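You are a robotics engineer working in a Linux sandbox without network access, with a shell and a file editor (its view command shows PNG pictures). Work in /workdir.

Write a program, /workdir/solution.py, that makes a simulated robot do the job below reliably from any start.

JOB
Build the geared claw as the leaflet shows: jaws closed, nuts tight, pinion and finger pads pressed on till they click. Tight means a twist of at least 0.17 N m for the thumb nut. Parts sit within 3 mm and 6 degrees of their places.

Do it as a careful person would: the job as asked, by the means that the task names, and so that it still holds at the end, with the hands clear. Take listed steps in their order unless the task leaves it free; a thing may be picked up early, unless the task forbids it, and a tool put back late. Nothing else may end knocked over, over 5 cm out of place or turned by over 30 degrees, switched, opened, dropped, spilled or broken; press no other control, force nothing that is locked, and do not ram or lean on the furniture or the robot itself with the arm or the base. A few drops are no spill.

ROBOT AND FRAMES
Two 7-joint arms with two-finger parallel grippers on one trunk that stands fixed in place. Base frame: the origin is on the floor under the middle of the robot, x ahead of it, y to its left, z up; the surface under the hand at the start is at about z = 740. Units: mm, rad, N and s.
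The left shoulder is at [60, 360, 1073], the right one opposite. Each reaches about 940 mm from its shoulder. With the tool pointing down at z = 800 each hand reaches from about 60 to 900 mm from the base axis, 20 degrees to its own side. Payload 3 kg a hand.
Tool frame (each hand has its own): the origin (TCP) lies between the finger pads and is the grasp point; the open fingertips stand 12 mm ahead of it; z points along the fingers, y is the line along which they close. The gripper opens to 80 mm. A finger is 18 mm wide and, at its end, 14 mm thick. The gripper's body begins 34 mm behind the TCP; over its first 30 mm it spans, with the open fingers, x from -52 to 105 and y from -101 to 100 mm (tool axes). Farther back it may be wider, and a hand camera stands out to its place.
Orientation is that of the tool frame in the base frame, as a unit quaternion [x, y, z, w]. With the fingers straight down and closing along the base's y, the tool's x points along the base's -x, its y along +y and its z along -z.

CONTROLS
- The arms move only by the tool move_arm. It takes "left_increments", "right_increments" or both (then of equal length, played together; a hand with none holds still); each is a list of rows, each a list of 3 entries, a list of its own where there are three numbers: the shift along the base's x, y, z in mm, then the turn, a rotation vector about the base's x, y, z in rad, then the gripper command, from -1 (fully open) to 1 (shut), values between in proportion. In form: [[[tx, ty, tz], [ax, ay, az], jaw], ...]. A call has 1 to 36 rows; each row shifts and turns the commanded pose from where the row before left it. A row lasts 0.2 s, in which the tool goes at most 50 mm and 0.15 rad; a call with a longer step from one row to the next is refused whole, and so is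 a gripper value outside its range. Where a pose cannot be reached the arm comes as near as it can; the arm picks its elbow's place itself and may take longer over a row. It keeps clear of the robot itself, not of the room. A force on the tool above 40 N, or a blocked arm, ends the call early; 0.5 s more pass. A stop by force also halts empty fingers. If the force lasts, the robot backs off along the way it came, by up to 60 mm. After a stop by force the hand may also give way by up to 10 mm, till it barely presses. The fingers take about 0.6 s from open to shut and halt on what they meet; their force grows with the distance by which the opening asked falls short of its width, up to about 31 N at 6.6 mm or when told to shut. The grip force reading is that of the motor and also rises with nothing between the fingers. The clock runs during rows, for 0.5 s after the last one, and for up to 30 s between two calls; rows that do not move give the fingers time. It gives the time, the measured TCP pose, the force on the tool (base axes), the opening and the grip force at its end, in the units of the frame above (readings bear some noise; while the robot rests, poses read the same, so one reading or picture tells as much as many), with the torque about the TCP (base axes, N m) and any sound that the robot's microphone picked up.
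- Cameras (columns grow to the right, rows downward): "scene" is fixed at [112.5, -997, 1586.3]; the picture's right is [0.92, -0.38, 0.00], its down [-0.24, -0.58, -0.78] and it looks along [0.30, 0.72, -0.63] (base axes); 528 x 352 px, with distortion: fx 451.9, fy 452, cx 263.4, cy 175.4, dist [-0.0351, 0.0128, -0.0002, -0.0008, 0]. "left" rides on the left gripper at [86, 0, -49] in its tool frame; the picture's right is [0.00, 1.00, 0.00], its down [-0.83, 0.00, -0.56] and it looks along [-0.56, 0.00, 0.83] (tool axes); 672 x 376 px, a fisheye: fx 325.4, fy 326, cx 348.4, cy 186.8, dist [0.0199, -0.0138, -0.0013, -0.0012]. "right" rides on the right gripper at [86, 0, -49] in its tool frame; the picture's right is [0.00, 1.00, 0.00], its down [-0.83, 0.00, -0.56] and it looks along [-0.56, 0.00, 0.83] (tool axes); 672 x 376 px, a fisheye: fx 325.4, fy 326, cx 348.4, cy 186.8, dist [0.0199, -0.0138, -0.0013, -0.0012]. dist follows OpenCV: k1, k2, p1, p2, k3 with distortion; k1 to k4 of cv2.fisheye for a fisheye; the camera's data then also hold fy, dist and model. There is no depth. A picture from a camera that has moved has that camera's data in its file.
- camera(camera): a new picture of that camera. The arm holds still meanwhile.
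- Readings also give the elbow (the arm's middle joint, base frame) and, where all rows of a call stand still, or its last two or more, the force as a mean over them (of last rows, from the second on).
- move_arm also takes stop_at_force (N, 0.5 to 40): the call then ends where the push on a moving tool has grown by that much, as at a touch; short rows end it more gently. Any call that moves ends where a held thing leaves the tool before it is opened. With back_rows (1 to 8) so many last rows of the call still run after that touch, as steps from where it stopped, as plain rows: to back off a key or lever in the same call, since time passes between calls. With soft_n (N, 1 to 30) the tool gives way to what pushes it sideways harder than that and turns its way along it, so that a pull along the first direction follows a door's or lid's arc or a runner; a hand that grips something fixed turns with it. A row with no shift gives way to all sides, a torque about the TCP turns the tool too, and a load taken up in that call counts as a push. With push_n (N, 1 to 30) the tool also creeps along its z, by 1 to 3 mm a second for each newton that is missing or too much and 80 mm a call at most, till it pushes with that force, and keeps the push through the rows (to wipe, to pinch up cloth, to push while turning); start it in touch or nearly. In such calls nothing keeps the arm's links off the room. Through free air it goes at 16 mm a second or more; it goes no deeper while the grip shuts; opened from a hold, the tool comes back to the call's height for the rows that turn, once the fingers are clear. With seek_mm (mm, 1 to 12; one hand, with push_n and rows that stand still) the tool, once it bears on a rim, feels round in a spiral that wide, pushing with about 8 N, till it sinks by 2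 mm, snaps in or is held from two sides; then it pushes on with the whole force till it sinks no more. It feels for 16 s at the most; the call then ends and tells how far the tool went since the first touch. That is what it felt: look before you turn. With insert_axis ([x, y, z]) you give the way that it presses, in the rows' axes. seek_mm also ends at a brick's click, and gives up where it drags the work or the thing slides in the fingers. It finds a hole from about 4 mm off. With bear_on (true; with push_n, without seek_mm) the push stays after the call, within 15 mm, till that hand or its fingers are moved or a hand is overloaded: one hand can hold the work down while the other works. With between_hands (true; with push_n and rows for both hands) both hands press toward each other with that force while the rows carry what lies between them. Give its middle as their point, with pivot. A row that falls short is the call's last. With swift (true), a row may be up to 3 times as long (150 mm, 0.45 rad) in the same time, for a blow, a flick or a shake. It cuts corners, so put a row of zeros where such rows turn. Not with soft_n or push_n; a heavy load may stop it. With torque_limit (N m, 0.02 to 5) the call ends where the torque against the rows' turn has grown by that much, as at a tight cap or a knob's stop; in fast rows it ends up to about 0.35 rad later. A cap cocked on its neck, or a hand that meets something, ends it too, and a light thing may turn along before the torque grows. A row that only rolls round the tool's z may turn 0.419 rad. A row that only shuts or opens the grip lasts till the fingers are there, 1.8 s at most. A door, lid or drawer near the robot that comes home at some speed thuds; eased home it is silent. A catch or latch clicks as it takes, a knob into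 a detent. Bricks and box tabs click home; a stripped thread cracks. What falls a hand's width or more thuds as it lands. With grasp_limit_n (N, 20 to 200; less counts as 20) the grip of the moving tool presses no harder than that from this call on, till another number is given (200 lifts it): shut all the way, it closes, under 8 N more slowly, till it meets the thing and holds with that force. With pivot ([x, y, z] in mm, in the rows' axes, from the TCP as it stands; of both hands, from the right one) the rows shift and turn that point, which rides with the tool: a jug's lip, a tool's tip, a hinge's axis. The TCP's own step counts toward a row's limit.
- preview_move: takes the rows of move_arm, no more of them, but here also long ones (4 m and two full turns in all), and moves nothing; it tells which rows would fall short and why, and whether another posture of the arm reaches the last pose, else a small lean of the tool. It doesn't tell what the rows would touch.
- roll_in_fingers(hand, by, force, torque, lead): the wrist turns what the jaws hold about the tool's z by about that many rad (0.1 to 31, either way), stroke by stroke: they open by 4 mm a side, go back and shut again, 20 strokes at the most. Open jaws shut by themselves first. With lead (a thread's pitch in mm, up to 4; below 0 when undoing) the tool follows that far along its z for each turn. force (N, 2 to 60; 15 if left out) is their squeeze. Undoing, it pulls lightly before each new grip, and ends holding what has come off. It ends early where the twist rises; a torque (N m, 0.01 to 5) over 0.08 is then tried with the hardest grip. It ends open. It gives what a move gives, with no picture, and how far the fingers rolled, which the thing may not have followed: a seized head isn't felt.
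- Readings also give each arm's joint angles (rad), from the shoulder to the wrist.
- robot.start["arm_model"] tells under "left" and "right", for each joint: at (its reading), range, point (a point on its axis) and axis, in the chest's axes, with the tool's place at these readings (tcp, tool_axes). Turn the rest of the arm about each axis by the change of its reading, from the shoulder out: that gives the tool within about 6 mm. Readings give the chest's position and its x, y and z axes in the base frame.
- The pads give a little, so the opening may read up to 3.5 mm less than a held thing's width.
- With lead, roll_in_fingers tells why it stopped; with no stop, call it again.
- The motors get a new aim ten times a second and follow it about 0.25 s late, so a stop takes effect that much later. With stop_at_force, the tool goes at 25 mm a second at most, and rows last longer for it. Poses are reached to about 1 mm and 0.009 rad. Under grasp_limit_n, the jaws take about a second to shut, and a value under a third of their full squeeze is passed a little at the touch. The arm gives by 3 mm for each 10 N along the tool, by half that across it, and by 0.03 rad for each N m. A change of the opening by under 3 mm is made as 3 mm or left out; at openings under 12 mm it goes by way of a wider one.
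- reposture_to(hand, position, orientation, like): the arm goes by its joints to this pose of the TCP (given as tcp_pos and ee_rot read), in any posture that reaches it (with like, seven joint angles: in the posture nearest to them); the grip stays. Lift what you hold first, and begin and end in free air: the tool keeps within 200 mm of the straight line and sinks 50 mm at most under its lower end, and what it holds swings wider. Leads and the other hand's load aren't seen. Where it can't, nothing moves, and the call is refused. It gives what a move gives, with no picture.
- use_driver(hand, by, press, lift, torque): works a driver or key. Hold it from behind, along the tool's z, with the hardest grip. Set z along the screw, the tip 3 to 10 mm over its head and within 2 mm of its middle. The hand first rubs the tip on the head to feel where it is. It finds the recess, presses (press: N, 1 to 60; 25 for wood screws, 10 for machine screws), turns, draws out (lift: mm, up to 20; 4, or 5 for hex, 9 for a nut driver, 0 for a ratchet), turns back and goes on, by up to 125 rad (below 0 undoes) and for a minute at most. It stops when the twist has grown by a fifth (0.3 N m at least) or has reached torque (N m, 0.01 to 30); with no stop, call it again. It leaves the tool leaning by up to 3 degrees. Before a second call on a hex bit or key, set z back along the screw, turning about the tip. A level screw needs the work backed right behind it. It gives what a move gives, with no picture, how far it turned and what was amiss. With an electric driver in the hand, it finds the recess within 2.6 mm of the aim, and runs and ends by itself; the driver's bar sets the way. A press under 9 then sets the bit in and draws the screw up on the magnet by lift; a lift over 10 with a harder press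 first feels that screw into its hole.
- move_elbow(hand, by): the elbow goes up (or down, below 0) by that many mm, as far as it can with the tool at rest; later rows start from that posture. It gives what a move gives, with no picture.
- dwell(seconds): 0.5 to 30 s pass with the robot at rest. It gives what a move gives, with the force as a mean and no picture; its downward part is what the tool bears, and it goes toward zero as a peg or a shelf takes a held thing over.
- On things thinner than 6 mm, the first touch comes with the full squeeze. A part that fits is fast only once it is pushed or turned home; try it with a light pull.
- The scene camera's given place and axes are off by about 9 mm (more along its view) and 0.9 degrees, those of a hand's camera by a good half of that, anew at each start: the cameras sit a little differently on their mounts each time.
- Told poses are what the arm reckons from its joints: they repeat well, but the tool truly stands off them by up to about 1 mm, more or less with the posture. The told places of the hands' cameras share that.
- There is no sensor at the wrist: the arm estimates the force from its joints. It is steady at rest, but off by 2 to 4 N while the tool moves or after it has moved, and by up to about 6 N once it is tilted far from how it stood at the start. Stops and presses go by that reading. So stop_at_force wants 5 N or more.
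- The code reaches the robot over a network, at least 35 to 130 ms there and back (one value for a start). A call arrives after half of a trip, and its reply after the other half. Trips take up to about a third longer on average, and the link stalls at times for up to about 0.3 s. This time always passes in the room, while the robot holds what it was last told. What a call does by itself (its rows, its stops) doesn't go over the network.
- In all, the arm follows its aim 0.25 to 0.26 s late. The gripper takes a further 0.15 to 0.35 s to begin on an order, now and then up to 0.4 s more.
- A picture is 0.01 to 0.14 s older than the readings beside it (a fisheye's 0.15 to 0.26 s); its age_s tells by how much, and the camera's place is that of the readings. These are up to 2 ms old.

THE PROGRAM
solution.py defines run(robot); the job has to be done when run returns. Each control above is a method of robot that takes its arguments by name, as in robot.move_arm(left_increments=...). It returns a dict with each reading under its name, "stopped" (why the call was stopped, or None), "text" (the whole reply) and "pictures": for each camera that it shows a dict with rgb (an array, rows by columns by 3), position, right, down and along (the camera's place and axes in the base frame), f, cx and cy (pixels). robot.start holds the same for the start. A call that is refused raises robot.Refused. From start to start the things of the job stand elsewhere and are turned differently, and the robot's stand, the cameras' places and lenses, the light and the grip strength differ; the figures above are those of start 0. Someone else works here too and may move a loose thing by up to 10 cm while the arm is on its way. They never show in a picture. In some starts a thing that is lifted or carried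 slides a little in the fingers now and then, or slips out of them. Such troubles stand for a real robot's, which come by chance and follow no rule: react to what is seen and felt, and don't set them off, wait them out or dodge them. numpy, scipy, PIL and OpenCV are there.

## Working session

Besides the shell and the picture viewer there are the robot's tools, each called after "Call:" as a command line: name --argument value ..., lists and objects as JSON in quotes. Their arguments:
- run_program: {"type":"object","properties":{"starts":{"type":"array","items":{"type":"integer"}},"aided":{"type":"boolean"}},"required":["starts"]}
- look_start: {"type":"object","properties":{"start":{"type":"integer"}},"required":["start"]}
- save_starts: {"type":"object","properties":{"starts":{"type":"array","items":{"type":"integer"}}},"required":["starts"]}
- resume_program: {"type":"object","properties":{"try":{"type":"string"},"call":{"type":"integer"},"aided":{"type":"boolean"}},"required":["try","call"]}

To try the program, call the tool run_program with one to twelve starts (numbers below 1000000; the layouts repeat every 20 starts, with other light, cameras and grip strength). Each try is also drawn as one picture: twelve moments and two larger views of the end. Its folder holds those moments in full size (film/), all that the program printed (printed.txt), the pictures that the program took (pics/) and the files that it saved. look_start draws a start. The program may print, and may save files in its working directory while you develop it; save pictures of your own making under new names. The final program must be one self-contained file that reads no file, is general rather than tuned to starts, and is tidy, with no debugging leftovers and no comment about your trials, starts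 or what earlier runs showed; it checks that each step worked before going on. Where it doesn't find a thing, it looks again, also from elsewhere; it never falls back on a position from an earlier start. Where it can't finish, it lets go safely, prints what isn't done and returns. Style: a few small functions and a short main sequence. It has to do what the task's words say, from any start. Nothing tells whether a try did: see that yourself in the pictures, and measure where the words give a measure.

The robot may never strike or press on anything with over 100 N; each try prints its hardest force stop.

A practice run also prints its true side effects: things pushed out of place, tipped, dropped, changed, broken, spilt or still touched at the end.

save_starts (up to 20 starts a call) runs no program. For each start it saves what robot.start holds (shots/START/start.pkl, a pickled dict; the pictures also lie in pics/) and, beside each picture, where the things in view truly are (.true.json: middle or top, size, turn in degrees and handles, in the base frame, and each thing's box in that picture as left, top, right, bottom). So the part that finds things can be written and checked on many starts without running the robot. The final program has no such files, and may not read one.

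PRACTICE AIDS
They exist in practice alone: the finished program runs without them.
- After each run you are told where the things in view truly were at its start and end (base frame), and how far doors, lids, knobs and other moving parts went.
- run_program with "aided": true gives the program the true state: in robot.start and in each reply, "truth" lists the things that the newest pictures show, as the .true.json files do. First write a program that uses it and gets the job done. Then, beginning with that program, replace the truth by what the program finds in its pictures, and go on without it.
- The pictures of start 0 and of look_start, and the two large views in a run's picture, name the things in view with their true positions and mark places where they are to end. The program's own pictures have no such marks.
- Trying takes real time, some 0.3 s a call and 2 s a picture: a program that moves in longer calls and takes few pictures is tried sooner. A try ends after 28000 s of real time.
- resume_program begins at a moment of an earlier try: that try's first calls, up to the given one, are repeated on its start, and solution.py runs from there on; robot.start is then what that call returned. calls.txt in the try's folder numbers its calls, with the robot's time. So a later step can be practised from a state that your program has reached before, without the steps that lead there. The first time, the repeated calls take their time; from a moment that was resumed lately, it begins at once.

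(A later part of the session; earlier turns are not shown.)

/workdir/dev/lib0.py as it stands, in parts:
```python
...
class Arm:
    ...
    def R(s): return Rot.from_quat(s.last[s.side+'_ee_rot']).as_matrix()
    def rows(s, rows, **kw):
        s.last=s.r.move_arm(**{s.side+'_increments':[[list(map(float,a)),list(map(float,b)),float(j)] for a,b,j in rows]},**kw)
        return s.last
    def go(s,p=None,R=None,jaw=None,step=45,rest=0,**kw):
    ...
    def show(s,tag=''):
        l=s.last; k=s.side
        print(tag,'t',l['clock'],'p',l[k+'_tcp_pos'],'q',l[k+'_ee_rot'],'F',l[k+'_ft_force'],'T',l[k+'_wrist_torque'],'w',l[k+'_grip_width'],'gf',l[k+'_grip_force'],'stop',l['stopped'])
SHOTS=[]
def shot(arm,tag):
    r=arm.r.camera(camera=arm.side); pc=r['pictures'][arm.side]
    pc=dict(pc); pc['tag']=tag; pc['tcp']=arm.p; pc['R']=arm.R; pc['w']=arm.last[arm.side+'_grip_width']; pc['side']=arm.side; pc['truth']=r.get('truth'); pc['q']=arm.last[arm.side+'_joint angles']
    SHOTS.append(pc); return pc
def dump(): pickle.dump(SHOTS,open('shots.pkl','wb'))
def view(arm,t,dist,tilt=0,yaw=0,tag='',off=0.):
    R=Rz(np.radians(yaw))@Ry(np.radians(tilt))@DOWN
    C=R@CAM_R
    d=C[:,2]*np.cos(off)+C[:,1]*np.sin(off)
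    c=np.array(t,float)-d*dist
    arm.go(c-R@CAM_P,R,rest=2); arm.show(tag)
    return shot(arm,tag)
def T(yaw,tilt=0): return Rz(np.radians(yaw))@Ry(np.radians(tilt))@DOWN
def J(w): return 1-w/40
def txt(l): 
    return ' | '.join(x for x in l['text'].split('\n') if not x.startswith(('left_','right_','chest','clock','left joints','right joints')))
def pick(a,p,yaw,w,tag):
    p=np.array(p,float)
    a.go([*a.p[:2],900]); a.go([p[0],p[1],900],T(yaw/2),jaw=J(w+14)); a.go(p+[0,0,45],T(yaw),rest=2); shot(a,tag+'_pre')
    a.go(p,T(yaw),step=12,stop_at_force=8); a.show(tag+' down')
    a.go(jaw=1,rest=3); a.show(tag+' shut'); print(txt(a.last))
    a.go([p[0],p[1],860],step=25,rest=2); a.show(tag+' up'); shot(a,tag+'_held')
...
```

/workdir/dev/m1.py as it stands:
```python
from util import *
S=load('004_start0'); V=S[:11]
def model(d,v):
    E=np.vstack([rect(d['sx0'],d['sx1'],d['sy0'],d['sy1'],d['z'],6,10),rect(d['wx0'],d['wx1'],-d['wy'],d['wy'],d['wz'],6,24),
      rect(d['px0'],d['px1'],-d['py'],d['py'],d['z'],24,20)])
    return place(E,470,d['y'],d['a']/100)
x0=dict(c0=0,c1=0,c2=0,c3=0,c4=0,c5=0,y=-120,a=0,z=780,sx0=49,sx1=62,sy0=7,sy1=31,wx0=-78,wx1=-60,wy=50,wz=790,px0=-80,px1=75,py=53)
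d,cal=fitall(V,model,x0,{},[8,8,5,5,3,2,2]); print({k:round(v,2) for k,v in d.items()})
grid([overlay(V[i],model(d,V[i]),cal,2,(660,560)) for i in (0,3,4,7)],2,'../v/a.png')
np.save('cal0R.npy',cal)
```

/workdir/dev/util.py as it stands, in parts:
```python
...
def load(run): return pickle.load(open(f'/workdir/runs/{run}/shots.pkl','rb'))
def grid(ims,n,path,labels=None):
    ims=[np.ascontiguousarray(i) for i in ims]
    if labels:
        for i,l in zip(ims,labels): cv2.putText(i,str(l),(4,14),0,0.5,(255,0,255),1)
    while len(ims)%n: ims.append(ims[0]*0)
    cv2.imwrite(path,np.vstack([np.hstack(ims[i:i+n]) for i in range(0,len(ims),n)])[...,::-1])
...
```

```bash
cd /workdir; cat runs/005*/printed.txt | cut -c1-330 | grep -v '^$' | sed 's/ q \[[^]]*\]//' | head -120
```

```text
[ 450.  -250.1  950.3] None [ 364.4 -250.8 1000.1] [ 5.602e-01 -3.000e-04 -8.284e-01]
[ 450.2 -250.2  950.1] None [ 364.6 -250.9  999.8] [ 5.602e-01 -2.000e-04 -8.284e-01]
[ 450.  -250.2  950.1] None [ 364.5 -250.8  999.7] [ 5.603e-01 -4.000e-04 -8.283e-01]
[ 450.2 -250.2  950.4] None [ 364.6 -250.8 1000.1] [ 5.603e-01 -3.000e-04 -8.283e-01]
[ 449.9 -250.2  950.4] None [ 364.4 -250.8 1000. ] [ 5.602e-01 -3.000e-04 -8.284e-01]
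taken
servo down t 18.0 p [507.9, 8.8, 782.5] F [0.8, 1.4, 0.2] T [-0.08, 0.06, 0.04] w 26.3 gf 0.0 stop None
servo shut t 19.7 p [507.8, 8.8, 782.4] F [0.8, 1.4, 0.2] T [-0.08, 0.05, 0.05] w 11.5 gf 31.2 stop None
servo up t 21.5 p [507.5, 7.5, 859.7] F [0.9, 0.4, -1.4] T [0.0, 0.04, -0.14] w 11.5 gf 30.8 stop None
servo over t 28.7 p [530.7, -102.7, 811.7] F [-0.1, 0.7, -0.1] T [-0.05, 0.03, 0.05] w 11.5 gf 30.9 stop None
servo in t 30.7 p [531.7, -101.3, 792.3] F [-0.6, 0.8, 0.4] T [-0.05, -0.08, 0.06] w 11.5 gf 30.7 stop None
 left -0.20000000000004547
servo open t 32.3 p [531.7, -101.5, 792.2] F [-0.9, 1.0, 0.3] T [-0.07, -0.1, 0.05] w 22.5 gf 0.1 stop None
sp1 down t 44.6 p [305.9, 36.9, 767.5] F [-1.6, -0.7, 0.1] T [-0.07, -0.17, -0.1] w 35.7 gf 0.2 stop None
sp1 shut t 46.3 p [305.9, 36.9, 767.6] F [-1.4, -0.6, 0.5] T [-0.07, -0.15, -0.11] w 21.0 gf 30.8 stop None
sp1 up t 48.1 p [304.5, 35.4, 859.7] F [-0.7, -1.3, -0.7] T [0.13, -0.02, -0.3] w 21.0 gf 30.8 stop None
sp1 over t 51.3 p [488.6, -96.5, 835.2] F [-1.1, -1.8, 0.5] T [0.07, -0.13, -0.12] w 21.0 gf 31.3 stop None
stopped stopped in row 12 (left hand): the force on the tool changed by as much as was asked; the commanded pose now lies on the row's line, as far along as the tool got
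sp1 in t 54.2 p [489.6, -95.1, 811.8] F [-1.2, -1.1, -0.5] T [0.01, -0.13, -0.17] w 21.0 gf 31.1 stop stopped in row 12 (left hand): the force on the tool changed by as much as was asked; the commanded pose now lies on the row's line, as far along as the tool got
stopped in row 12 (left hand): the force on the tool changed by as much as was asked; the commanded pose now lies on the row's line, as far along as the tool got left 18.299999999999955
sp1 seek t 57.4 p [488.7, -96.3, 791.6] F [-2.1, 0.6, -0.9] T [-0.14, -0.19, -0.16] w 21.0 gf 31.2 stop stopped in row 3 (left hand): it sank and bears again, or is held from two sides; the commanded pose is now the measured one
the left tool went since the first touch: [-0.5, -1.0, -20.3] | stopped in row 3 (left hand): it sank and bears again, or is held from two sides; the commanded pose is now the measured one left -1.8999999999999773
sp1 open t 59.1 p [488.9, -96.3, 791.6] F [-2.1, 0.5, -0.7] T [-0.13, -0.19, -0.17] w 30.0 gf 0.1 stop None
sp2 down t 67.4 p [353.3, 169.9, 767.6] F [-1.3, -1.0, 1.5] T [0.04, -0.24, -0.02] w 36.0 gf 0.0 stop None
sp2 shut t 69.2 p [353.3, 169.9, 767.5] F [-1.5, -0.7, 1.3] T [0.01, -0.27, -0.02] w 20.7 gf 30.8 stop None
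sp2 up t 70.9 p [354.2, 170.4, 859.5] F [-1.6, -2.1, -0.4] T [0.1, -0.31, -0.04] w 20.7 gf 31.0 stop None
sp2 over t 75.3 p [489.0, -143.6, 835.4] F [-1.3, -0.2, 1.3] T [-0.05, -0.16, -0.18] w 20.7 gf 31.3 stop None
stopped stopped in row 11 (left hand): the force on the tool changed by as much as was asked; the commanded pose now lies on the row's line, as far along as the tool got
sp2 in t 78.2 p [489.7, -144.4, 811.6] F [-1.1, -2.1, -0.5] T [0.16, 0.02, -0.12] w 20.7 gf 31.2 stop stopped in row 11 (left hand): the force on the tool changed by as much as was asked; the commanded pose now lies on the row's line, as far along as the tool got
stopped in row 11 (left hand): the force on the tool changed by as much as was asked; the commanded pose now lies on the row's line, as far along as the tool got left 18.100000000000023
sp2 seek t 84.9 p [490.1, -143.0, 791.4] F [-1.3, -0.5, 0.6] T [-0.02, -0.04, -0.3] w 20.6 gf 30.8 stop stopped in row 3 (left hand): it sank and bears again, or is held from two sides; the commanded pose is now the measured one
the left tool went since the first touch: [0.4, 1.4, -20.3] | stopped in row 3 (left hand): it sank and bears again, or is held from two sides; the commanded pose is now the measured one left -2.1000000000000227
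sp2 open t 86.7 p [490.0, -143.0, 791.4] F [-0.9, -0.9, -0.2] T [0.02, -0.02, -0.3] w 30.7 gf 0.1 stop None
red down t 95.8 p [499.1, 77.2, 775.7] F [-1.6, -1.0, 0.8] T [-0.02, -0.25, -0.07] w 30.7 gf 0.1 stop None
red shut t 97.6 p [499.1, 77.4, 775.6] F [-1.7, -1.0, 0.7] T [-0.01, -0.26, -0.07] w 15.3 gf 30.9 stop None
red up t 99.3 p [497.5, 77.1, 859.7] F [-0.6, -1.5, -0.9] T [0.1, -0.03, -0.23] w 15.3 gf 30.4 stop None
red over t 102.2 p [458.0, -88.9, 835.4] F [-1.1, -0.7, -0.5] T [-0.06, -0.12, -0.17] w 15.3 gf 31.2 stop None
stopped stopped in row 10 (left hand): the force on the tool changed by as much as was asked; the commanded pose now lies on the row's line, as far along as the tool got
red in t 104.9 p [457.2, -88.9, 811.7] F [0.0, -0.9, 1.8] T [0.01, -0.12, -0.17] w 15.3 gf 31.0 stop stopped in row 10 (left hand): the force on the tool changed by as much as was asked; the commanded pose now lies on the row's line, as far along as the tool got
stopped in row 10 (left hand): the force on the tool changed by as much as was asked; the commanded pose now lies on the row's line, as far along as the tool got left 8.700000000000045
red seek t 122.7 p [457.3, -88.7, 801.9] F [-2.7, 1.2, 9.9] T [0.04, -0.35, -0.22] w 15.3 gf 31.2 stop None
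the left tool went since the first touch: [0.0, 0.4, -0.2] left -1.1000000000000227
red open t 124.9 p [457.1, -88.7, 802.0] F [-1.3, -0.2, 0.8] T [0.02, -0.16, -0.27] w 26.2 gf 0.0 stop None
green down t 135.6 p [498.7, -316.9, 775.4] F [0.5, 0.2, 0.8] T [0.04, -0.02, -0.01] w 30.5 gf 0.0 stop None
green shut t 137.3 p [498.7, -316.9, 775.4] F [0.5, 0.3, 0.9] T [0.04, -0.02, -0.01] w 15.3 gf 31.0 stop None
green up t 139.1 p [497.8, -317.9, 860.1] F [-0.7, 0.9, -1.3] T [-0.04, -0.1, -0.1] w 15.3 gf 30.9 stop None
green over t 141.9 p [457.3, -151.3, 834.9] F [0.3, -0.1, 0.5] T [0.13, -0.08, -0.07] w 15.3 gf 30.7 stop None
stopped stopped in row 10 (right hand): the force on the tool changed by as much as was asked; the commanded pose now lies on the row's line, as far along as the tool got
green in t 144.5 p [457.9, -151.4, 811.1] F [-0.1, -0.2, 1.2] T [-0.01, -0.03, -0.04] w 15.3 gf 31.3 stop stopped in row 10 (right hand): the force on the tool changed by as much as was asked; the commanded pose now lies on the row's line, as far along as the tool got
stopped in row 10 (right hand): the force on the tool changed by as much as was asked; the commanded pose now lies on the row's line, as far along as the tool got left 8.100000000000023
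green seek t 150.5 p [456.9, -149.3, 800.9] F [0.1, 0.2, 1.5] T [0.01, -0.1, 0.09] w 15.3 gf 30.6 stop stopped in row 3 (right hand): it sank and bears again, or is held from two sides; the commanded pose is now the measured one
the right tool went since the first touch: [-1.3, 2.2, -9.9] | stopped in row 3 (right hand): it sank and bears again, or is held from two sides; the commanded pose is now the measured one left -2.1000000000000227
green open t 152.3 p [457.0, -149.3, 800.9] F [-0.1, 0.3, 0.5] T [0.0, -0.06, 0.09] w 26.2 gf 0.0 stop None
bridge down t 163.2 p [354.5, -340.6, 774.2] F [0.2, 0.4, 0.8] T [-0.14, 0.03, -0.01] w 38.2 gf 0.0 stop None
bridge shut t 164.9 p [354.5, -340.5, 774.3] F [0.3, 0.4, 0.7] T [-0.14, 0.03, -0.01] w 23.0 gf 31.4 stop None
bridge up t 166.7 p [354.7, -341.2, 860.3] F [-0.3, 0.6, -0.4] T [-0.06, -0.13, -0.07] w 23.0 gf 31.5 stop None
bridge over t 169.9 p [489.8, -120.9, 834.2] F [0.2, -0.1, 0.6] T [0.1, 0.01, 0.14] w 22.8 gf 30.9 stop None
stopped stopped in row 4 (right hand): the force on the tool changed by as much as was asked; the commanded pose now lies on the row's line, as far along as the tool got
bridge in t 171.2 p [489.8, -121.1, 829.5] F [-0.5, 0.6, 0.2] T [-0.02, -0.06, 0.02] w 22.8 gf 30.4 stop stopped in row 4 (right hand): the force on the tool changed by as much as was asked; the commanded pose now lies on the row's line, as far along as the tool got
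stopped in row 4 (right hand): the force on the tool changed by as much as was asked; the commanded pose now lies on the row's line, as far along as the tool got left 16.799999999999955
bridge seek t 176.4 p [488.0, -118.8, 810.7] F [0.2, -0.1, 1.8] T [0.04, 0.15, 0.1] w 23.0 gf 30.4 stop stopped in row 3 (right hand): it sank and bears again, or is held from two sides; the commanded pose is now the measured one
the right tool went since the first touch: [-1.9, 2.1, -18.9] | stopped in row 3 (right hand): it sank and bears again, or is held from two sides; the commanded pose is now the measured one left -2.0
bridge open t 178.1 p [488.0, -118.9, 810.7] F [1.7, 0.4, -0.5] T [-0.05, 0.17, 0.02] w 33.9 gf 0.0 stop None
end t 183.0 p [486.4, -119.1, 882.5] F [1.0, 0.2, -1.0] T [0.02, 0.19, -0.12] w 33.9 gf 0.1 stop None
```

```bash
cd /workdir/dev; tail -2 ../runs/005*/calls.txt; python3 -c "
from util import *
S=load('005_start0')
D={s['tag']:s for s in S}
I=['servo_pre','servo_held','servo_over','servo_done','sp1_pre','sp1_held','sp1_over','sp2_in','red_held','red_over','green_over','green_done','bridge_held','bridge_over','bridge_done','end']
grid([cv2.resize(D[i]['rgb'][96:376,200:500],None,fx=1.3,fy=1.3,interpolation=cv2.INTER_CUBIC) for i in I],4,'../v/b.png',I)
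"
```

```text
117 183.0 s move_arm
118 183.1 s camera
```

View /workdir/v/b.png

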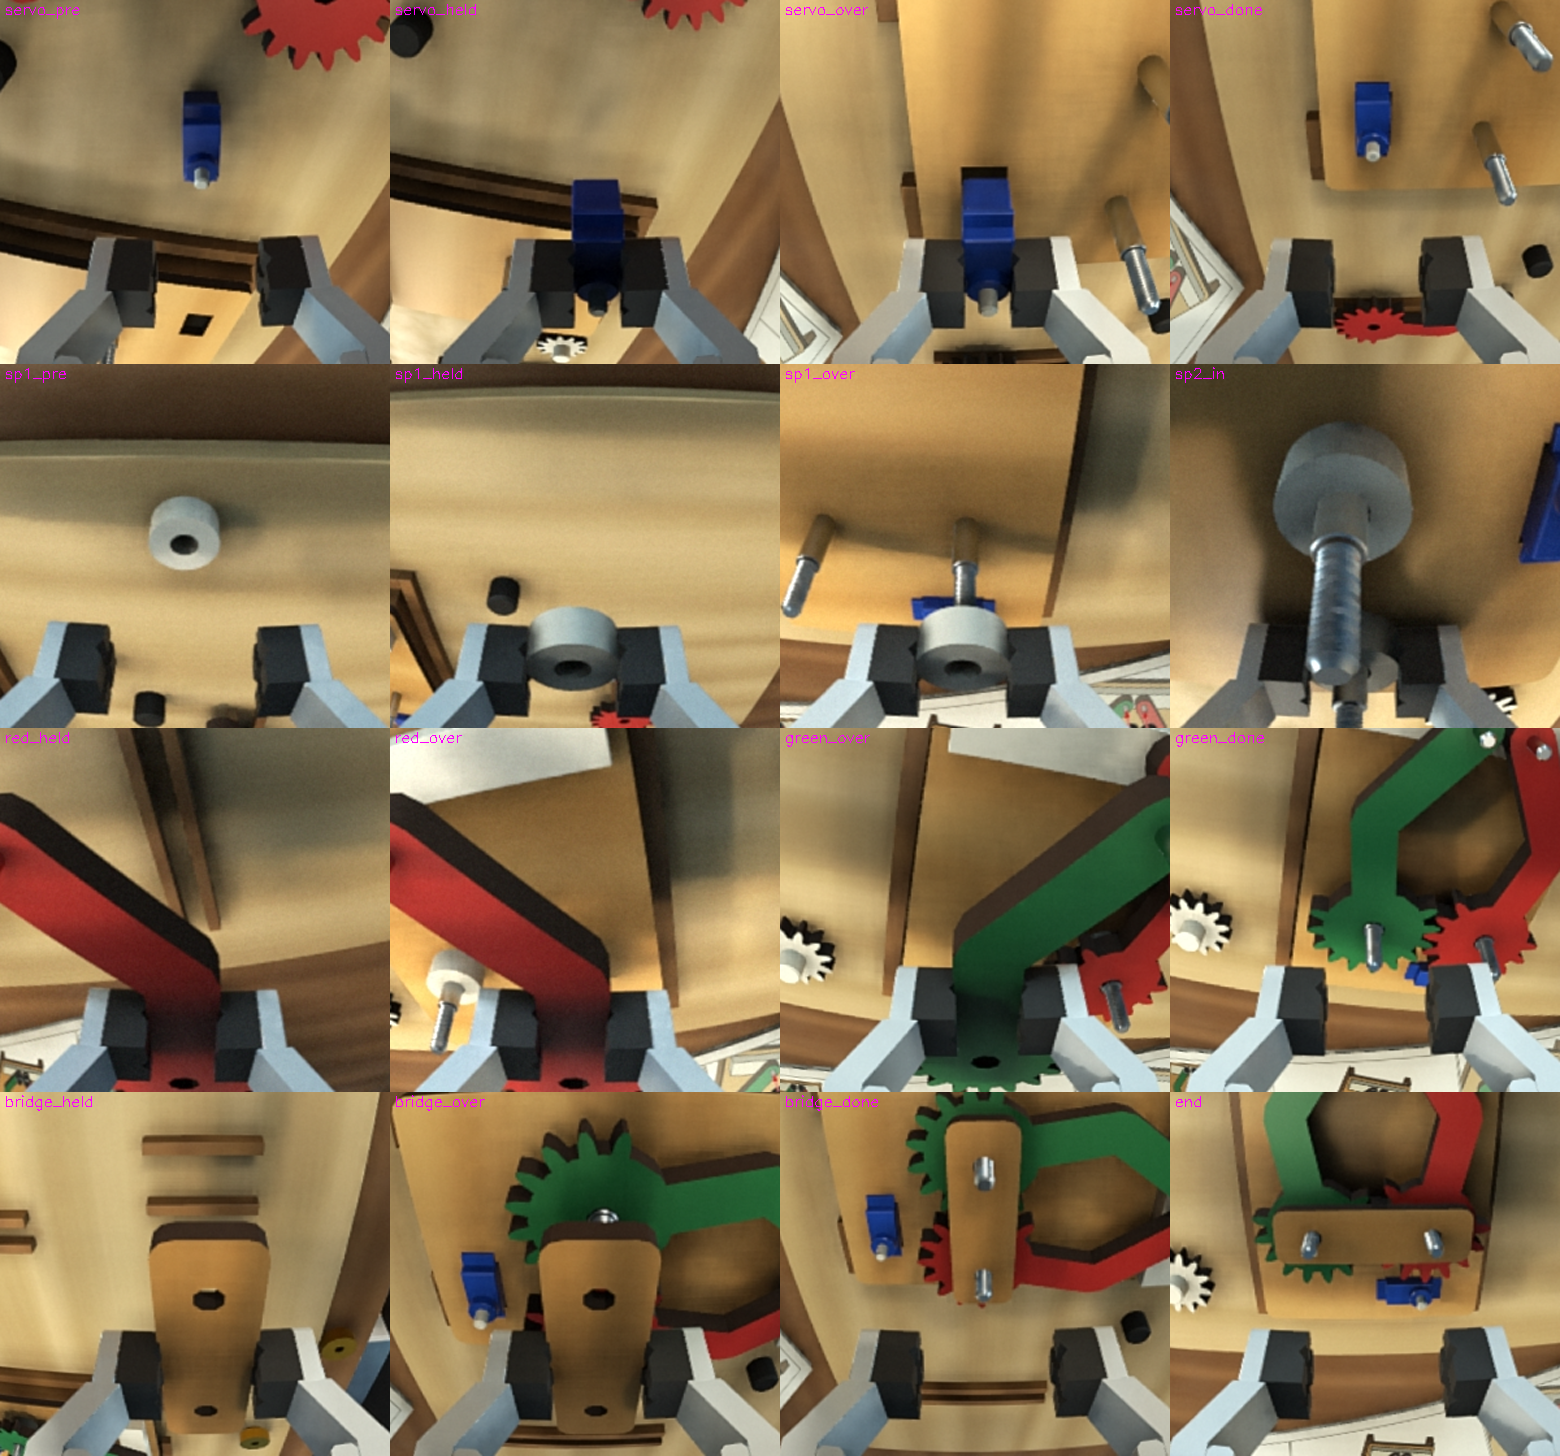

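```bash
cd /workdir && cat > dev/e4.py <<'EOF'
Z=((0,0,0),(0,0,0))
def run(robot):
    r=robot.move_arm(right_increments=[[[0,0,0],[0,0,0],0.15]])
    robot.start.update(r)
    L=Arm(robot,'left'); A=Arm(robot,'right'); A.jaw=0.15; L.jaw=J(26)
    try:
        B=np.array([469.2,-119.8,0])
        pick(A,(311,-100.8,757.5+12),0,25,'nut1')
        A.go([488,-95,860],T(0)); A.go(B+(19,24,820+15.5),T(0),rest=2); A.show('over'); shot(A,'nut_over')
        A.go(B+(19,24,806+15.5),step=2,stop_at_force=6); A.show('touch'); print(txt(A.last)); shot(A,'nut_touch')
        for k in range(5):
            A.last=robot.roll_in_fingers(hand='right',by=6.28 if k==0 else 31,lead=1.0,torque=0.22,force=15); A.show('roll'); print(txt(A.last)); shot(A,f'nut_roll{k}')
            print([ (t['centre'],t['yaw'],t['tilt']) for t in SHOTS[-1]['truth'] if t['name']=='thumb nut'], [k for k in A.last if not k.startswith(('left','right'))])
            if A.last['stopped']: break
    finally: dump()
EOF
cat dev/lib0.py dev/e4.py > solution.py
```

```text
(no output)
```

Call:
resume_program --try "runs/005_start0" --call 117 --aided true

```text
start 0: the program ran to its end; ended at 357 s after 20 calls; force stops 0; side effects: none; picture: runs/006_start0/film.png
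truly, at the start (base frame, mm): micro servo middle [508.0, 9.0, 770.0], turned 103.0 degrees; bridge plate middle [355.0, -340.0, 765.0], turned -90.0 degrees; red jaw middle [496.0, 70.0, 771.0], turned -90.0 degrees; nylon spacer middle [305.0, 36.0, 759.0], turned -141.0 degrees; green jaw middle [496.0, -310.0, 771.0], turned -90.0 degrees; nylon spacer middle [354.0, 170.0, 759.0], turned -56.0 degrees; white pinion middle [540.0, -230.0, 764.0], turned -90.0 degrees; thumb nut middle [264.0, -208.0, 746.0], turned 109.0 degrees; finger pad middle [429.0, 17.0, 761.0], turned -142.0 degrees; thumb nut middle [311.0, -100.0, 760.0], turned 11.0 degrees; finger pad middle [390.0, -5.0, 761.0], turned 90.0 degrees; orange t-shirt middle [912.0, 301.0, 1085.0], its own corners (two of the hem, then the upper outer ends) [[885.0, 343.0, 1051.0], [922.0, 304.0, 1051.0], [888.0, 192.0, 1051.0], [878.0, 270.0, 1051.0]], the middle of its top edge [897.0, 279.0, 1120.0], 16% lying open; claw base middle [470.0, -120.0, 786.0], turned -90.0 degrees; claw project board middle [440.0, -120.0, 751.0], turned -90.0 degrees; geared claw leaflet middle [775.0, -108.0, 873.0], turned -73.0 degrees
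truly, at the end (base frame, mm): micro servo middle [531.0, -102.0, 778.0], turned -91.0 degrees; bridge plate middle [488.0, -120.0, 801.0], turned -91.0 degrees; red jaw middle [455.0, -95.0, 798.0], turned -92.0 degrees; green jaw middle [454.0, -143.0, 798.0], turned -91.0 degrees; nylon spacer middle [489.0, -144.0, 783.0], turned -148.0 degrees; white pinion middle [540.0, -230.0, 764.0], turned -90.0 degrees; thumb nut middle [264.0, -208.0, 746.0], turned 109.0 degrees; finger pad middle [429.0, 17.0, 761.0], turned -142.0 degrees; thumb nut middle [489.0, -96.0, 811.0], turned -13.0 degrees; finger pad middle [390.0, -5.0, 761.0], turned 90.0 degrees; claw base middle [470.0, -120.0, 786.0], turned -91.0 degrees; claw project board middle [440.0, -120.0, 751.0], turned -90.0 degrees; geared claw leaflet middle [775.0, -108.0, 873.0], turned -73.0 degrees
nut1 down t 189.6 p [310.8, -101.2, 769.4] q [0.001, 1.0, 0.0, 0.0] F [0.8, 1.1, 0.5] T [-0.15, 0.0, -0.02] w 38.9 gf 0.1 stop None
nut1 shut t 191.4 p [311.0, -101.2, 769.5] q [-0.002, 1.0, 0.0, 0.0] F [-0.2, 0.6, -0.1] T [-0.05, -0.08, 0.03] w 23.7 gf 31.1 stop None

nut1 up t 193.1 p [310.1, -100.8, 860.0] q [-0.002, 1.0, 0.0, 0.0] F [0.6, 0.9, -0.9] T [-0.11, 0.1, -0.14] w 23.7 gf 30.9 stop None
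over t 195.8 p [488.2, -96.8, 835.3] q [0.001, 1.0, 0.0, 0.002] F [0.3, 1.2, -0.7] T [-0.06, -0.01, -0.02] w 23.7 gf 31.2 stop None
stopped stopped in row 7 (right hand): the force on the tool changed by as much as was asked; the commanded pose now lies on the row's line, as far along as the tool got
touch t 197.8 p [489.2, -95.8, 826.1] q [0.002, 1.0, 0.001, 0.002] F [1.7, 0.3, 0.7] T [-0.09, 0.17, -0.05] w 23.7 gf 31.2 stop stopped in row 7 (right hand): the force on the tool changed by as much as was asked; the commanded pose now lies on the row's line, as far along as the tool got
stopped in row 7 (right hand): the force on the tool changed by as much as was asked; the commanded pose now lies on the row's line, as far along as the tool got
roll t 226.2 p [488.9, -95.4, 824.5] q [-0.004, 1.0, -0.004, 0.003] F [0.0, 1.0, -0.7] T [-0.05, -0.06, -0.02] w 37.8 gf 0.1 stop None
fingers rolled: 6.283 | strokes: 4
[([264.0, -208.0, 746.0], 109.0, 0), ([489.0, -96.0, 816.0], 23.0, 0)] ['stopped', 'text', 'clock', 'chest position', 'chest axes', 'fingers rolled', 'strokes', 'truth', 'pictures']
roll t 289.1 p [488.5, -94.3, 821.2] q [0.82, 0.573, 0.0, 0.005] F [-0.1, 0.7, -1.0] T [0.0, -0.11, -0.05] w 35.8 gf 0.0 stop None
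fingers rolled: 17.628 | strokes: 7
[([264.0, -208.0, 746.0], 109.0, 0), ([489.0, -95.0, 813.0], 92.0, 0)] ['stopped', 'text', 'clock', 'chest position', 'chest axes', 'fingers rolled', 'strokes', 'truth', 'pictures']
roll t 356.6 p [488.5, -95.9, 818.4] q [-0.073, 0.997, -0.007, 0.002] F [0.5, 0.2, -0.1] T [-0.04, 0.02, -0.01] w 35.8 gf 0.1 stop the twist at the wrist rose to the torque asked for
fingers rolled: 14.224 | strokes: 7 | stopped: the twist at the wrist rose to the torque asked for
[([264.0, -208.0, 746.0], 109.0, 0), ([489.0, -96.0, 811.0], -13.0, 0)] ['stopped', 'text', 'clock', 'chest position', 'chest axes', 'fingers rolled', 'strokes', 'truth', 'pictures']
```

```bash
cd /workdir; ls runs; cat runs/006*/printed.txt | cut -c1-500 | grep -v '^$'  | head -60
```

```text
002_start3
003_start9
004_start0
005_start0
006_start0
nut1 down t 189.6 p [310.8, -101.2, 769.4] q [0.001, 1.0, 0.0, 0.0] F [0.8, 1.1, 0.5] T [-0.15, 0.0, -0.02] w 38.9 gf 0.1 stop None
nut1 shut t 191.4 p [311.0, -101.2, 769.5] q [-0.002, 1.0, 0.0, 0.0] F [-0.2, 0.6, -0.1] T [-0.05, -0.08, 0.03] w 23.7 gf 31.1 stop None
nut1 up t 193.1 p [310.1, -100.8, 860.0] q [-0.002, 1.0, 0.0, 0.0] F [0.6, 0.9, -0.9] T [-0.11, 0.1, -0.14] w 23.7 gf 30.9 stop None
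over t 195.8 p [488.2, -96.8, 835.3] q [0.001, 1.0, 0.0, 0.002] F [0.3, 1.2, -0.7] T [-0.06, -0.01, -0.02] w 23.7 gf 31.2 stop None
stopped stopped in row 7 (right hand): the force on the tool changed by as much as was asked; the commanded pose now lies on the row's line, as far along as the tool got
touch t 197.8 p [489.2, -95.8, 826.1] q [0.002, 1.0, 0.001, 0.002] F [1.7, 0.3, 0.7] T [-0.09, 0.17, -0.05] w 23.7 gf 31.2 stop stopped in row 7 (right hand): the force on the tool changed by as much as was asked; the commanded pose now lies on the row's line, as far along as the tool got
stopped in row 7 (right hand): the force on the tool changed by as much as was asked; the commanded pose now lies on the row's line, as far along as the tool got
roll t 226.2 p [488.9, -95.4, 824.5] q [-0.004, 1.0, -0.004, 0.003] F [0.0, 1.0, -0.7] T [-0.05, -0.06, -0.02] w 37.8 gf 0.1 stop None
fingers rolled: 6.283 | strokes: 4
[([264.0, -208.0, 746.0], 109.0, 0), ([489.0, -96.0, 816.0], 23.0, 0)] ['stopped', 'text', 'clock', 'chest position', 'chest axes', 'fingers rolled', 'strokes', 'truth', 'pictures']
roll t 289.1 p [488.5, -94.3, 821.2] q [0.82, 0.573, 0.0, 0.005] F [-0.1, 0.7, -1.0] T [0.0, -0.11, -0.05] w 35.8 gf 0.0 stop None
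fingers rolled: 17.628 | strokes: 7
[([264.0, -208.0, 746.0], 109.0, 0), ([489.0, -95.0, 813.0], 92.0, 0)] ['stopped', 'text', 'clock', 'chest position', 'chest axes', 'fingers rolled', 'strokes', 'truth', 'pictures']
roll t 356.6 p [488.5, -95.9, 818.4] q [-0.073, 0.997, -0.007, 0.002] F [0.5, 0.2, -0.1] T [-0.04, 0.02, -0.01] w 35.8 gf 0.1 stop the twist at the wrist rose to the torque asked for
fingers rolled: 14.224 | strokes: 7 | stopped: the twist at the wrist rose to the torque asked for
[([264.0, -208.0, 746.0], 109.0, 0), ([489.0, -96.0, 811.0], -13.0, 0)] ['stopped', 'text', 'clock', 'chest position', 'chest axes', 'fingers rolled', 'strokes', 'truth', 'pictures']
```

```bash
cd /workdir && tail -3 runs/006*/calls.txt; cat > dev/e5.py <<'EOF'
Z=((0,0,0),(0,0,0))
def tr(a,name):
    return [(t['centre'],t['yaw'],t['tilt']) for t in shot(a,'x')['truth'] if t['name']==name]
def run(robot):
    print(robot.start['text'])
    L=Arm(robot,'left'); A=Arm(robot,'right'); A.jaw=0.15; L.jaw=J(26)
    try:
        A.go(jaw=1,rest=4); A.show('grip')
        for k in range(8):
            A.rows([((0,0,0),(0,0,0.02),1)]); print('undo',k,A.last['right_wrist_torque'],A.last['right_joint angles'][6],txt(A.last))
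        print(tr(A,'thumb nut'))
        for k in range(22):
            A.rows([((0,0,0),(0,0,-0.03),1)]); print('do',k,A.last['right_wrist_torque'],A.last['right_joint angles'][6],txt(A.last))
            if k%7==0: print(tr(A,'thumb nut'))
        A.go(jaw=J(36),rest=3); A.show('open'); A.go(A.p+[0,0,60],step=20)
        B=np.array([469.7,-120.6,0])
        pick(A,(540,-231,764.7+12),0,14,'pin')
        p=B+(61,24,788.7+10+12)
        A.go([p[0],p[1],860],T(0),rest=1); A.go(p+[0,0,15],T(0),rest=2); shot(A,'pin_over')
        A.go(p,step=2,stop_at_force=6); A.show('touch'); print(txt(A.last)); print(tr(A,'white pinion'))
        A.rows([(*Z,1)]*3,push_n=28,seek_mm=3); A.show('seek'); print(txt(A.last)); print(tr(A,'white pinion'))
        A.go(jaw=J(26),rest=3); A.go(A.p+[0,0,60],step=20,rest=2); shot(A,'pin_done')
        for i,(q,y) in enumerate((((390,-5.8,756+12),9),((429,16.2,756+12),-9))):
            pick(A,q,0,17,f'pad{i}')
            p=B+(19-85.5,y+1.5,800+12)
            A.go([p[0],p[1],860],T(90),rest=1); A.go(p+[0,0,15],T(90),rest=2); shot(A,'pad_over')
            A.go(p,step=2,stop_at_force=6); A.show('touch'); print(txt(A.last)); print(tr(A,'finger pad'))
            A.rows([(*Z,1)]*3,push_n=28,seek_mm=3); A.show('seek'); print(txt(A.last)); print(tr(A,'finger pad'))
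            A.go(jaw=J(28),rest=3); A.go(A.p+[0,0,60],step=20,rest=2); shot(A,'pad_done')
        view(A,(470,-120,790),170,10,0,'end')
    finally: dump()
EOF
cat dev/lib0.py dev/e5.py > solution.py
```

```text
135 289.1 s camera
136 356.6 s roll_in_fingers
137 356.6 s camera
```

Call:
resume_program --try "runs/006_start0" --call 136 --aided true

```text
start 0: the program ran to its end; ended at 477 s after 94 calls; force stops 0; side effects: none; picture: runs/007_start0/film.png
truly, at the start (base frame, mm): micro servo middle [508.0, 9.0, 770.0], turned 103.0 degrees; bridge plate middle [355.0, -340.0, 765.0], turned -90.0 degrees; red jaw middle [496.0, 70.0, 771.0], turned -90.0 degrees; nylon spacer middle [305.0, 36.0, 759.0], turned -141.0 degrees; green jaw middle [496.0, -310.0, 771.0], turned -90.0 degrees; nylon spacer middle [354.0, 170.0, 759.0], turned -56.0 degrees; white pinion middle [540.0, -230.0, 764.0], turned -90.0 degrees; thumb nut middle [264.0, -208.0, 746.0], turned 109.0 degrees; finger pad middle [429.0, 17.0, 761.0], turned -142.0 degrees; thumb nut middle [311.0, -100.0, 760.0], turned 11.0 degrees; finger pad middle [390.0, -5.0, 761.0], turned 90.0 degrees; orange t-shirt middle [912.0, 301.0, 1085.0], its own corners (two of the hem, then the upper outer ends) [[885.0, 343.0, 1051.0], [922.0, 304.0, 1051.0], [888.0, 192.0, 1051.0], [878.0, 270.0, 1051.0]], the middle of its top edge [897.0, 279.0, 1120.0], 16% lying open; claw base middle [470.0, -120.0, 786.0], turned -90.0 degrees; claw project board middle [440.0, -120.0, 751.0], turned -90.0 degrees; geared claw leaflet middle [775.0, -108.0, 873.0], turned -73.0 degrees
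truly, at the end (base frame, mm): micro servo middle [530.0, -102.0, 778.0], turned -90.0 degrees; bridge plate middle [487.0, -120.0, 801.0], turned -90.0 degrees; red jaw middle [454.0, -96.0, 798.0], turned -91.0 degrees; nylon spacer middle [488.0, -96.0, 783.0], turned -142.0 degrees; green jaw middle [454.0, -144.0, 798.0], turned -90.0 degrees; white pinion middle [530.0, -97.0, 798.0], turned -90.0 degrees; thumb nut middle [264.0, -208.0, 746.0], turned 109.0 degrees; finger pad middle [402.0, -130.0, 805.0], turned -53.0 degrees; thumb nut middle [488.0, -96.0, 811.0], turned -26.0 degrees; finger pad middle [402.0, -109.0, 805.0], turned 178.0 degrees; claw base middle [469.0, -120.0, 786.0], turned -90.0 degrees; claw project board middle [440.0, -120.0, 751.0], turned -90.0 degrees; geared claw leaflet middle [775.0, -108.0, 873.0], turned -73.0 degrees
 tool changed by as much as was asked; the commanded pose now lies on the row's line, as far along as the tool got
[([429.0, 17.0, 761.0], -142.0, 0), ([404.0, -111.0, 814.0], -180.0, 0)]
seek t 438.9 p [401.6, -112.4, 809.7] q [-0.707, 0.707, -0.005, 0.004] F [0.5, 2.4, 0.4] T [-0.01, -0.04, -0.11] w 16.2 gf 30.9 stop stopped in row 3 (right hand): it sank and bears again, or is held from two sides; the commanded pose is now the measured one
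the right tool went since the first touch: [-1.9, -2.0, -1.0] | heard: snap | stopped in row 3 (right hand): it sank and bears again, or is held from two sides; the commanded pose is now the measured one
[([429.0, 17.0, 761.0], -142.0, 0), ([402.0, -113.0, 805.0], 180.0, 0)]
pad1 down t 449.5 p [429.4, 16.2, 768.4] q [-0.001, 1.0, 0.0, -0.001] F [-0.5, 0.6, 0.7] T [-0.06, -0.1, 0.07] w 31.4 gf 0.1 stop None
pad1 shut t 451.3 p [429.4, 16.1, 768.4] q [-0.001, 1.0, 0.004, 0.0] F [0.0, 1.4, -0.4] T [-0.18, -0.03, 0.1] w 14.6 gf 30.9 stop None

pad1 up t 453.0 p [428.6, 16.0, 859.9] q [-0.001, 1.0, 0.001, 0.0] F [-0.1, 1.2, -0.4] T [0.03, 0.01, -0.09] w 14.6 gf 30.6 stop None
stopped stopped in row 6 (right hand): the force on the tool changed by as much as was asked; the commanded pose now lies on the row's line, as far along as the tool got
touch t 459.2 p [403.9, -128.3, 820.7] q [0.709, -0.705, -0.001, -0.004] F [1.1, 0.6, 0.9] T [0.01, -0.04, -0.08] w 16.2 gf 31.3 stop stopped in row 6 (right hand): the force on the tool changed by as much as was asked; the commanded pose now lies on the row's line, as far along as the tool got
stopped in row 6 (right hand): the force on the tool changed by as much as was asked; the commanded pose now lies on the row's line, as far along as the tool got
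[([404.0, -129.0, 815.0], -53.0, 1), ([402.0, -112.0, 805.0], 180.0, 0)]
seek t 469.9 p [401.2, -129.1, 810.5] q [0.709, -0.705, 0.001, -0.003] F [-0.2, 1.2, 0.0] T [0.08, -0.08, 0.12] w 16.2 gf 31.4 stop stopped in row 3 (right hand): it sank and bears again, or is held from two sides; the commanded pose is now the measured one
the right tool went since the first touch: [-2.6, -1.0, -9.8] | heard: snap | stopped in row 3 (right hand): it sank and bears again, or is held from two sides; the commanded pose is now the measured one
[([402.0, -130.0, 805.0], -53.0, 0), ([402.0, -109.0, 805.0], 178.0, 0)]
end t 476.5 p [477.4, -120.1, 882.2] q [0.001, 0.996, -0.001, -0.085] F [0.7, 0.6, -2.2] T [-0.05, 0.05, -0.07] w 28.1 gf 0.0 stop None
```

```bash
cd /workdir; cat runs/007*/printed.txt | cut -c1-300 | grep -v '^$' | sed 's/ q \[[^]]*\]//; s/; the commanded.*//' | tail -n +18 | head -75
```

```text
right_joint angles: [-1.401, -0.808, 2.025, 2.288, 1.107, 0.798, -0.316]
right_elbow: [89.9, -98.0, 1265.0]
chest position: [-0.1, 0.1, 1073.1]
chest axes: [[1.0, 0.0, 0.0], [0.0, 1.0, 0.0], [0.0, 0.0, 1.0]]
fingers rolled: 14.224
strokes: 7
stopped: the twist at the wrist rose to the torque asked for
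grip t 358.5 p [488.6, -96.1, 818.8] F [0.6, 0.2, 0.1] T [-0.02, 0.02, 0.01] w 22.5 gf 30.9 stop None
undo 0 [0.0, 0.05, -0.19] -0.332 
undo 1 [0.02, -0.09, -0.23] -0.351 
undo 2 [0.03, -0.04, -0.22] -0.37 
undo 3 [0.02, -0.1, -0.2] -0.391 
undo 4 [0.04, -0.04, -0.21] -0.41 
undo 5 [0.0, 0.02, -0.25] -0.428 
undo 6 [-0.07, -0.04, -0.32] -0.45 
undo 7 [-0.13, -0.01, -0.22] -0.463 
[([264.0, -208.0, 746.0], 109.0, 0), ([489.0, -96.0, 811.0], -6.0, 0)]
do 0 [-0.2, 0.11, 0.01] -0.45 
[([264.0, -208.0, 746.0], 109.0, 0), ([489.0, -96.0, 811.0], -6.0, 0)]
do 1 [0.0, -0.08, 0.15] -0.422 
do 2 [0.04, -0.15, 0.17] -0.398 
do 3 [-0.06, -0.04, 0.28] -0.367 
do 4 [-0.09, -0.04, 0.29] -0.34 
do 5 [0.0, -0.02, 0.39] -0.311 
do 6 [-0.07, -0.01, 0.3] -0.284 
do 7 [-0.06, -0.12, 0.47] -0.258 
[([264.0, -208.0, 746.0], 109.0, 0), ([489.0, -96.0, 811.0], -16.0, 0)]
do 8 [-0.01, 0.17, 0.3] -0.225 
do 9 [-0.07, 0.08, 0.36] -0.202 
do 10 [-0.18, 0.02, 0.43] -0.175 
do 11 [-0.09, 0.05, 0.42] -0.143 
do 12 [-0.05, 0.0, 0.44] -0.115 
do 13 [-0.23, -0.05, 0.4] -0.084 
do 14 [-0.1, 0.07, 0.46] -0.058 
[([264.0, -208.0, 746.0], 109.0, 0), ([489.0, -96.0, 811.0], -25.0, 0)]
do 15 [-0.08, -0.01, 0.32] -0.028 
do 16 [-0.07, 0.13, 0.42] 0.003 
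do 17 [-0.01, 0.13, 0.31] 0.026 
do 18 [-0.02, -0.06, 0.29] 0.068 
do 19 [0.0, -0.02, 0.46] 0.091 
do 20 [-0.09, 0.06, 0.44] 0.119 
do 21 [-0.15, 0.26, 0.3] 0.148 
[([264.0, -208.0, 746.0], 109.0, 0), ([489.0, -96.0, 811.0], -26.0, 0)]
open t 383.3 p [488.6, -96.1, 818.7] F [1.5, 1.5, -0.6] T [-0.15, 0.27, -0.04] w 36.0 gf 0.0 stop None
pin down t 390.2 p [540.0, -231.4, 776.5] F [-0.4, 0.3, -0.5] T [0.07, -0.03, 0.02] w 28.0 gf 0.1 stop None
pin shut t 392.0 p [540.0, -231.4, 776.4] F [-0.3, 0.4, -0.5] T [0.06, -0.03, 0.02] w 12.7 gf 30.9 stop None
pin up t 393.8 p [540.3, -230.7, 860.1] F [0.6, 0.4, -0.5] T [0.06, 0.06, -0.03] w 12.7 gf 31.3 stop None
touch t 398.7 p [531.2, -96.6, 812.1] F [-0.6, 1.1, 2.0] T [-0.07, -0.01, 0.14] w 12.7 gf 30.7 stop None
[([531.0, -97.0, 800.0], -90.0, 0)]
seek t 407.8 p [533.0, -94.0, 810.6] F [0.3, 0.6, 0.6] T [0.02, -0.03, 0.03] w 12.7 gf 31.0 stop stopped in row 3 (right hand): it sank and bears again, or is held from two sides
the right tool went since the first touch: [1.7, 2.5, -1.4] | heard: snap | stopped in row 3 (right hand): it sank and bears again, or is held from two sides
[([533.0, -94.0, 799.0], -90.0, 2)]
pad0 down t 417.2 p [389.8, -5.7, 767.5] F [0.2, 0.7, 0.4] T [0.03, -0.15, 0.02] w 30.8 gf 0.0 stop None
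pad0 shut t 419.0 p [389.9, -5.7, 767.4] F [-0.1, 0.8, -0.3] T [0.04, -0.18, 0.04] w 14.6 gf 30.8 stop None
pad0 up t 420.8 p [389.9, -5.9, 860.6] F [0.0, 0.7, -0.7] T [0.01, -0.04, 0.0] w 14.6 gf 30.9 stop None
stopped stopped in row 6 (right hand): the force on the tool changed by as much as was asked
touch t 427.0 p [403.7, -110.4, 818.4] F [0.4, 1.6, 0.3] T [-0.07, 0.12, 0.07] w 14.6 gf 30.9 stop stopped in row 6 (right hand): the force on the tool changed by as much as was asked
stopped in row 6 (right hand): the force on the tool changed by as much as was asked
[([429.0, 17.0, 761.0], -142.0, 0), ([404.0, -111.0, 814.0], -180.0, 0)]
seek t 438.9 p [401.6, -112.4, 809.7] F [0.5, 2.4, 0.4] T [-0.01, -0.04, -0.11] w 16.2 gf 30.9 stop stopped in row 3 (right hand): it sank and bears again, or is held from two sides
the right tool went since the first touch: [-1.9, -2.0, -1.0] | heard: snap | stopped in row 3 (right hand): it sank and bears again, or is held from two sides
[([429.0, 17.0, 761.0], -142.0, 0), ([402.0, -113.0, 805.0], 180.0, 0)]
pad1 down t 449.5 p [429.4, 16.2, 768.4] F [-0.5, 0.6, 0.7] T [-0.06, -0.1, 0.07] w 31.4 gf 0.1 stop None
pad1 shut t 451.3 p [429.4, 16.1, 768.4] F [0.0, 1.4, -0.4] T [-0.18, -0.03, 0.1] w 14.6 gf 30.9 stop None
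pad1 up t 453.0 p [428.6, 16.0, 859.9] F [-0.1, 1.2, -0.4] T [0.03, 0.01, -0.09] w 14.6 gf 30.6 stop None
stopped stopped in row 6 (right hand): the force on the tool changed by as much as was asked
touch t 459.2 p [403.9, -128.3, 820.7] F [1.1, 0.6, 0.9] T [0.01, -0.04, -0.08] w 16.2 gf 31.3 stop stopped in row 6 (right hand): the force on the tool changed by as much as was asked
stopped in row 6 (right hand): the force on the tool changed by as much as was asked
[([404.0, -129.0, 815.0], -53.0, 1), ([402.0, -112.0, 805.0], 180.0, 0)]
seek t 469.9 p [401.2, -129.1, 810.5] F [-0.2, 1.2, 0.0] T [0.08, -0.08, 0.12] w 16.2 gf 31.4 stop stopped in row 3 (right hand): it sank and bears again, or is held from two sides
the right tool went since the first touch: [-2.6, -1.0, -9.8] | heard: snap | stopped in row 3 (right hand): it sank and bears again, or is held from two sides
[([402.0, -130.0, 805.0], -53.0, 0), ([402.0, -109.0, 805.0], 178.0, 0)]
end t 476.5 p [477.4, -120.1, 882.2] F [0.7, 0.6, -2.2] T [-0.05, 0.05, -0.07] w 28.1 gf 0.0 stop None
```

```bash
cd /workdir/dev; python3 -c "
from util import *
CAM_R=np.array([[0,1,0],[-.8279,0,-.5609],[-.5609,0,.8279]]).T
for run in ('004_start0',):
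  for s in load(run)[::2]:
    C=np.array([s['right'],s['down'],s['along']]).T; R=C@CAM_R.T
    print(s['tag'],s['side'],np.round(s['position']-s['tcp']-R@[86,0,-49],2), np.round(Rot.from_matrix(R@s['R'].T).as_rotvec()*1000,1))
for i in range(0,20,2):
    s=pickle.load(open(f'../shots/{i}/start.pkl','rb'))
    print(i,[ (np.round(s['pictures'][k]['position']-s[k+'_tcp_pos']-Rot.from_quat(s[k+'_ee_rot']).apply([86,0,-49]),1).tolist(), s['pictures'][k]['f'],s['pictures'][k]['cx']) for k in ('left','right')], np.round(s['pictures']['left']['along'],3))
"
sed -i 's/^S=load.*/S=load("004_start0"); V=S[:11]\nimport sys\nif len(sys.argv)>1:\n    for s in V: s["position"]=s["tcp"]+np.array([s["right"],s["down"],s["along"]]).T@np.array([0,-86*.8279+49*.5609,-86*.5609-49*.8279])/; /^grid/d; /^np.save/d; s/round(v,2)/round(float(v),2)/' m1.py; python3 m1.py | tail -2; python3 m1.py 1 | tail -2
```

```text
base0_0 right [ 0.59 -0.52  0.88] [ 1.4 -1.8  0.2]
base-45_15 right [ 0.39 -0.52  0.85] [-1.1  0.5  0.7]
base45_15 right [ 0.47 -0.63  0.68] [ 1.8 -1.2  0.4]
base90_30 right [ 0.46 -0.46  0.92] [1.3 0.1 0.5]
basen0_0 right [ 0.71 -0.69  0.84] [-0.1 -0.2 -0.2]
basen60_0 right [ 0.29 -0.74  0.96] [0.8 0.  0.5]
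green0_30 right [ 0.09 -0.55  0.65] [-0.9 -0.  -0.7]
green-70_-10 right [ 0.43 -0.95  0.75] [-1.4 -0.6  0. ]
bridge0_0 right [ 0.43 -0.43  0.53] [ 1.6 -0.7 -1.5]
pinion0_30 right [ 0.48 -0.8   0.85] [ 0.8  0.2 -1. ]
pinion-70_-10 right [ 0.46 -0.91  0.93] [-2.  -1.  -2.1]
red0_0 left [ 0.08 -0.19  0.48] [ 0.3 -1.5  0.5]
servo0_30 left [0.17 0.01 0.37] [ 1.  -0.6 -1.8]
servo-70_-10 left [-0.13  0.13  0.2 ] [-2.3  0.5 -0.2]
pad0_0 left [-0.07  0.23  0.46] [ 0.6 -0.6  0.1]
jaw-1 left [-0.02 -0.09  0.18] [-0.2 -1.5 -0.6]
jaw0.5 left [-0.02 -0.1   0.18] [-0.2 -1.5 -0.6]
jaw1 left [-0.02 -0.1   0.18] [-0.2 -1.5 -0.6]
0 [([0.0, 0.1, 0.1], 325.4, 348.4), ([0.5, -0.9, 0.4], 325.4, 348.4)] [ 0.562  0.    -0.828]
2 [([-0.1, 0.2, 0.1], 325.4, 348.4), ([-0.7, 0.2, 0.7], 325.4, 348.4)] [ 0.564  0.002 -0.826]
4 [([0.1, -0.1, 0.0], 325.4, 348.4), ([0.7, 0.3, 0.7], 325.4, 348.4)] [ 0.562 -0.001 -0.827]
6 [([0.3, 0.0, 0.0], 325.4, 348.4), ([-0.4, 0.5, 0.7], 325.4, 348.4)] [ 0.562 -0.    -0.827]
8 [([0.0, 0.1, 0.1], 325.4, 348.4), ([-0.7, -0.8, 1.0], 325.4, 348.4)] [ 0.563 -0.    -0.827]
10 [([0.1, 0.1, 0.0], 325.4, 348.4), ([-3.2, 0.5, -1.0], 325.4, 348.4)] [ 0.562 -0.    -0.827]
12 [([-0.2, 0.0, 0.0], 325.4, 348.4), ([0.4, -0.7, 0.7], 325.4, 348.4)] [ 0.561 -0.001 -0.828]
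14 [([0.1, 0.3, 0.1], 325.4, 348.4), ([-0.8, -0.4, 0.9], 325.4, 348.4)] [ 0.562  0.001 -0.827]
16 [([0.1, 0.3, -0.2], 325.4, 348.4), ([-0.7, 0.5, 0.7], 325.4, 348.4)] [ 0.561  0.002 -0.828]
18 [([-2.1, 0.1, -1.2], 325.4, 348.4), ([0.4, -0.3, 0.7], 325.4, 348.4)] [ 0.563 -0.001 -0.826]
2 1706 0.21
{'c0': -3.21, 'c1': 2.26, 'c2': -7.21, 'c3': 0.0, 'c4': -0.13, 'c5': 0.91, 'y': -120.8, 'a': -0.0, 'z': 778.92, 'sx0': 54.74, 'sx1': 67.81, 'sy0': 7.03, 'sy1': 30.71, 'wx0': -74.81, 'wx1': -56.82, 'wy': 49.83, 'wz': 789.41, 'px0': -79.5, 'px1': 81.02, 'py': 54.95}
2 1713 0.181
{'c0': -3.15, 'c1': 2.35, 'c2': -7.41, 'c3': 0.09, 'c4': -0.15, 'c5': 0.57, 'y': -120.18, 'a': 0.33, 'z': 777.67, 'sx0': 54.5, 'sx1': 67.62, 'sy0': 7.09, 'sy1': 30.78, 'wx0': -75.42, 'wx1': -57.42, 'wy': 50.0, 'wz': 788.15, 'px0': -80.55, 'px1': 80.82, 'py': 55.13}
```

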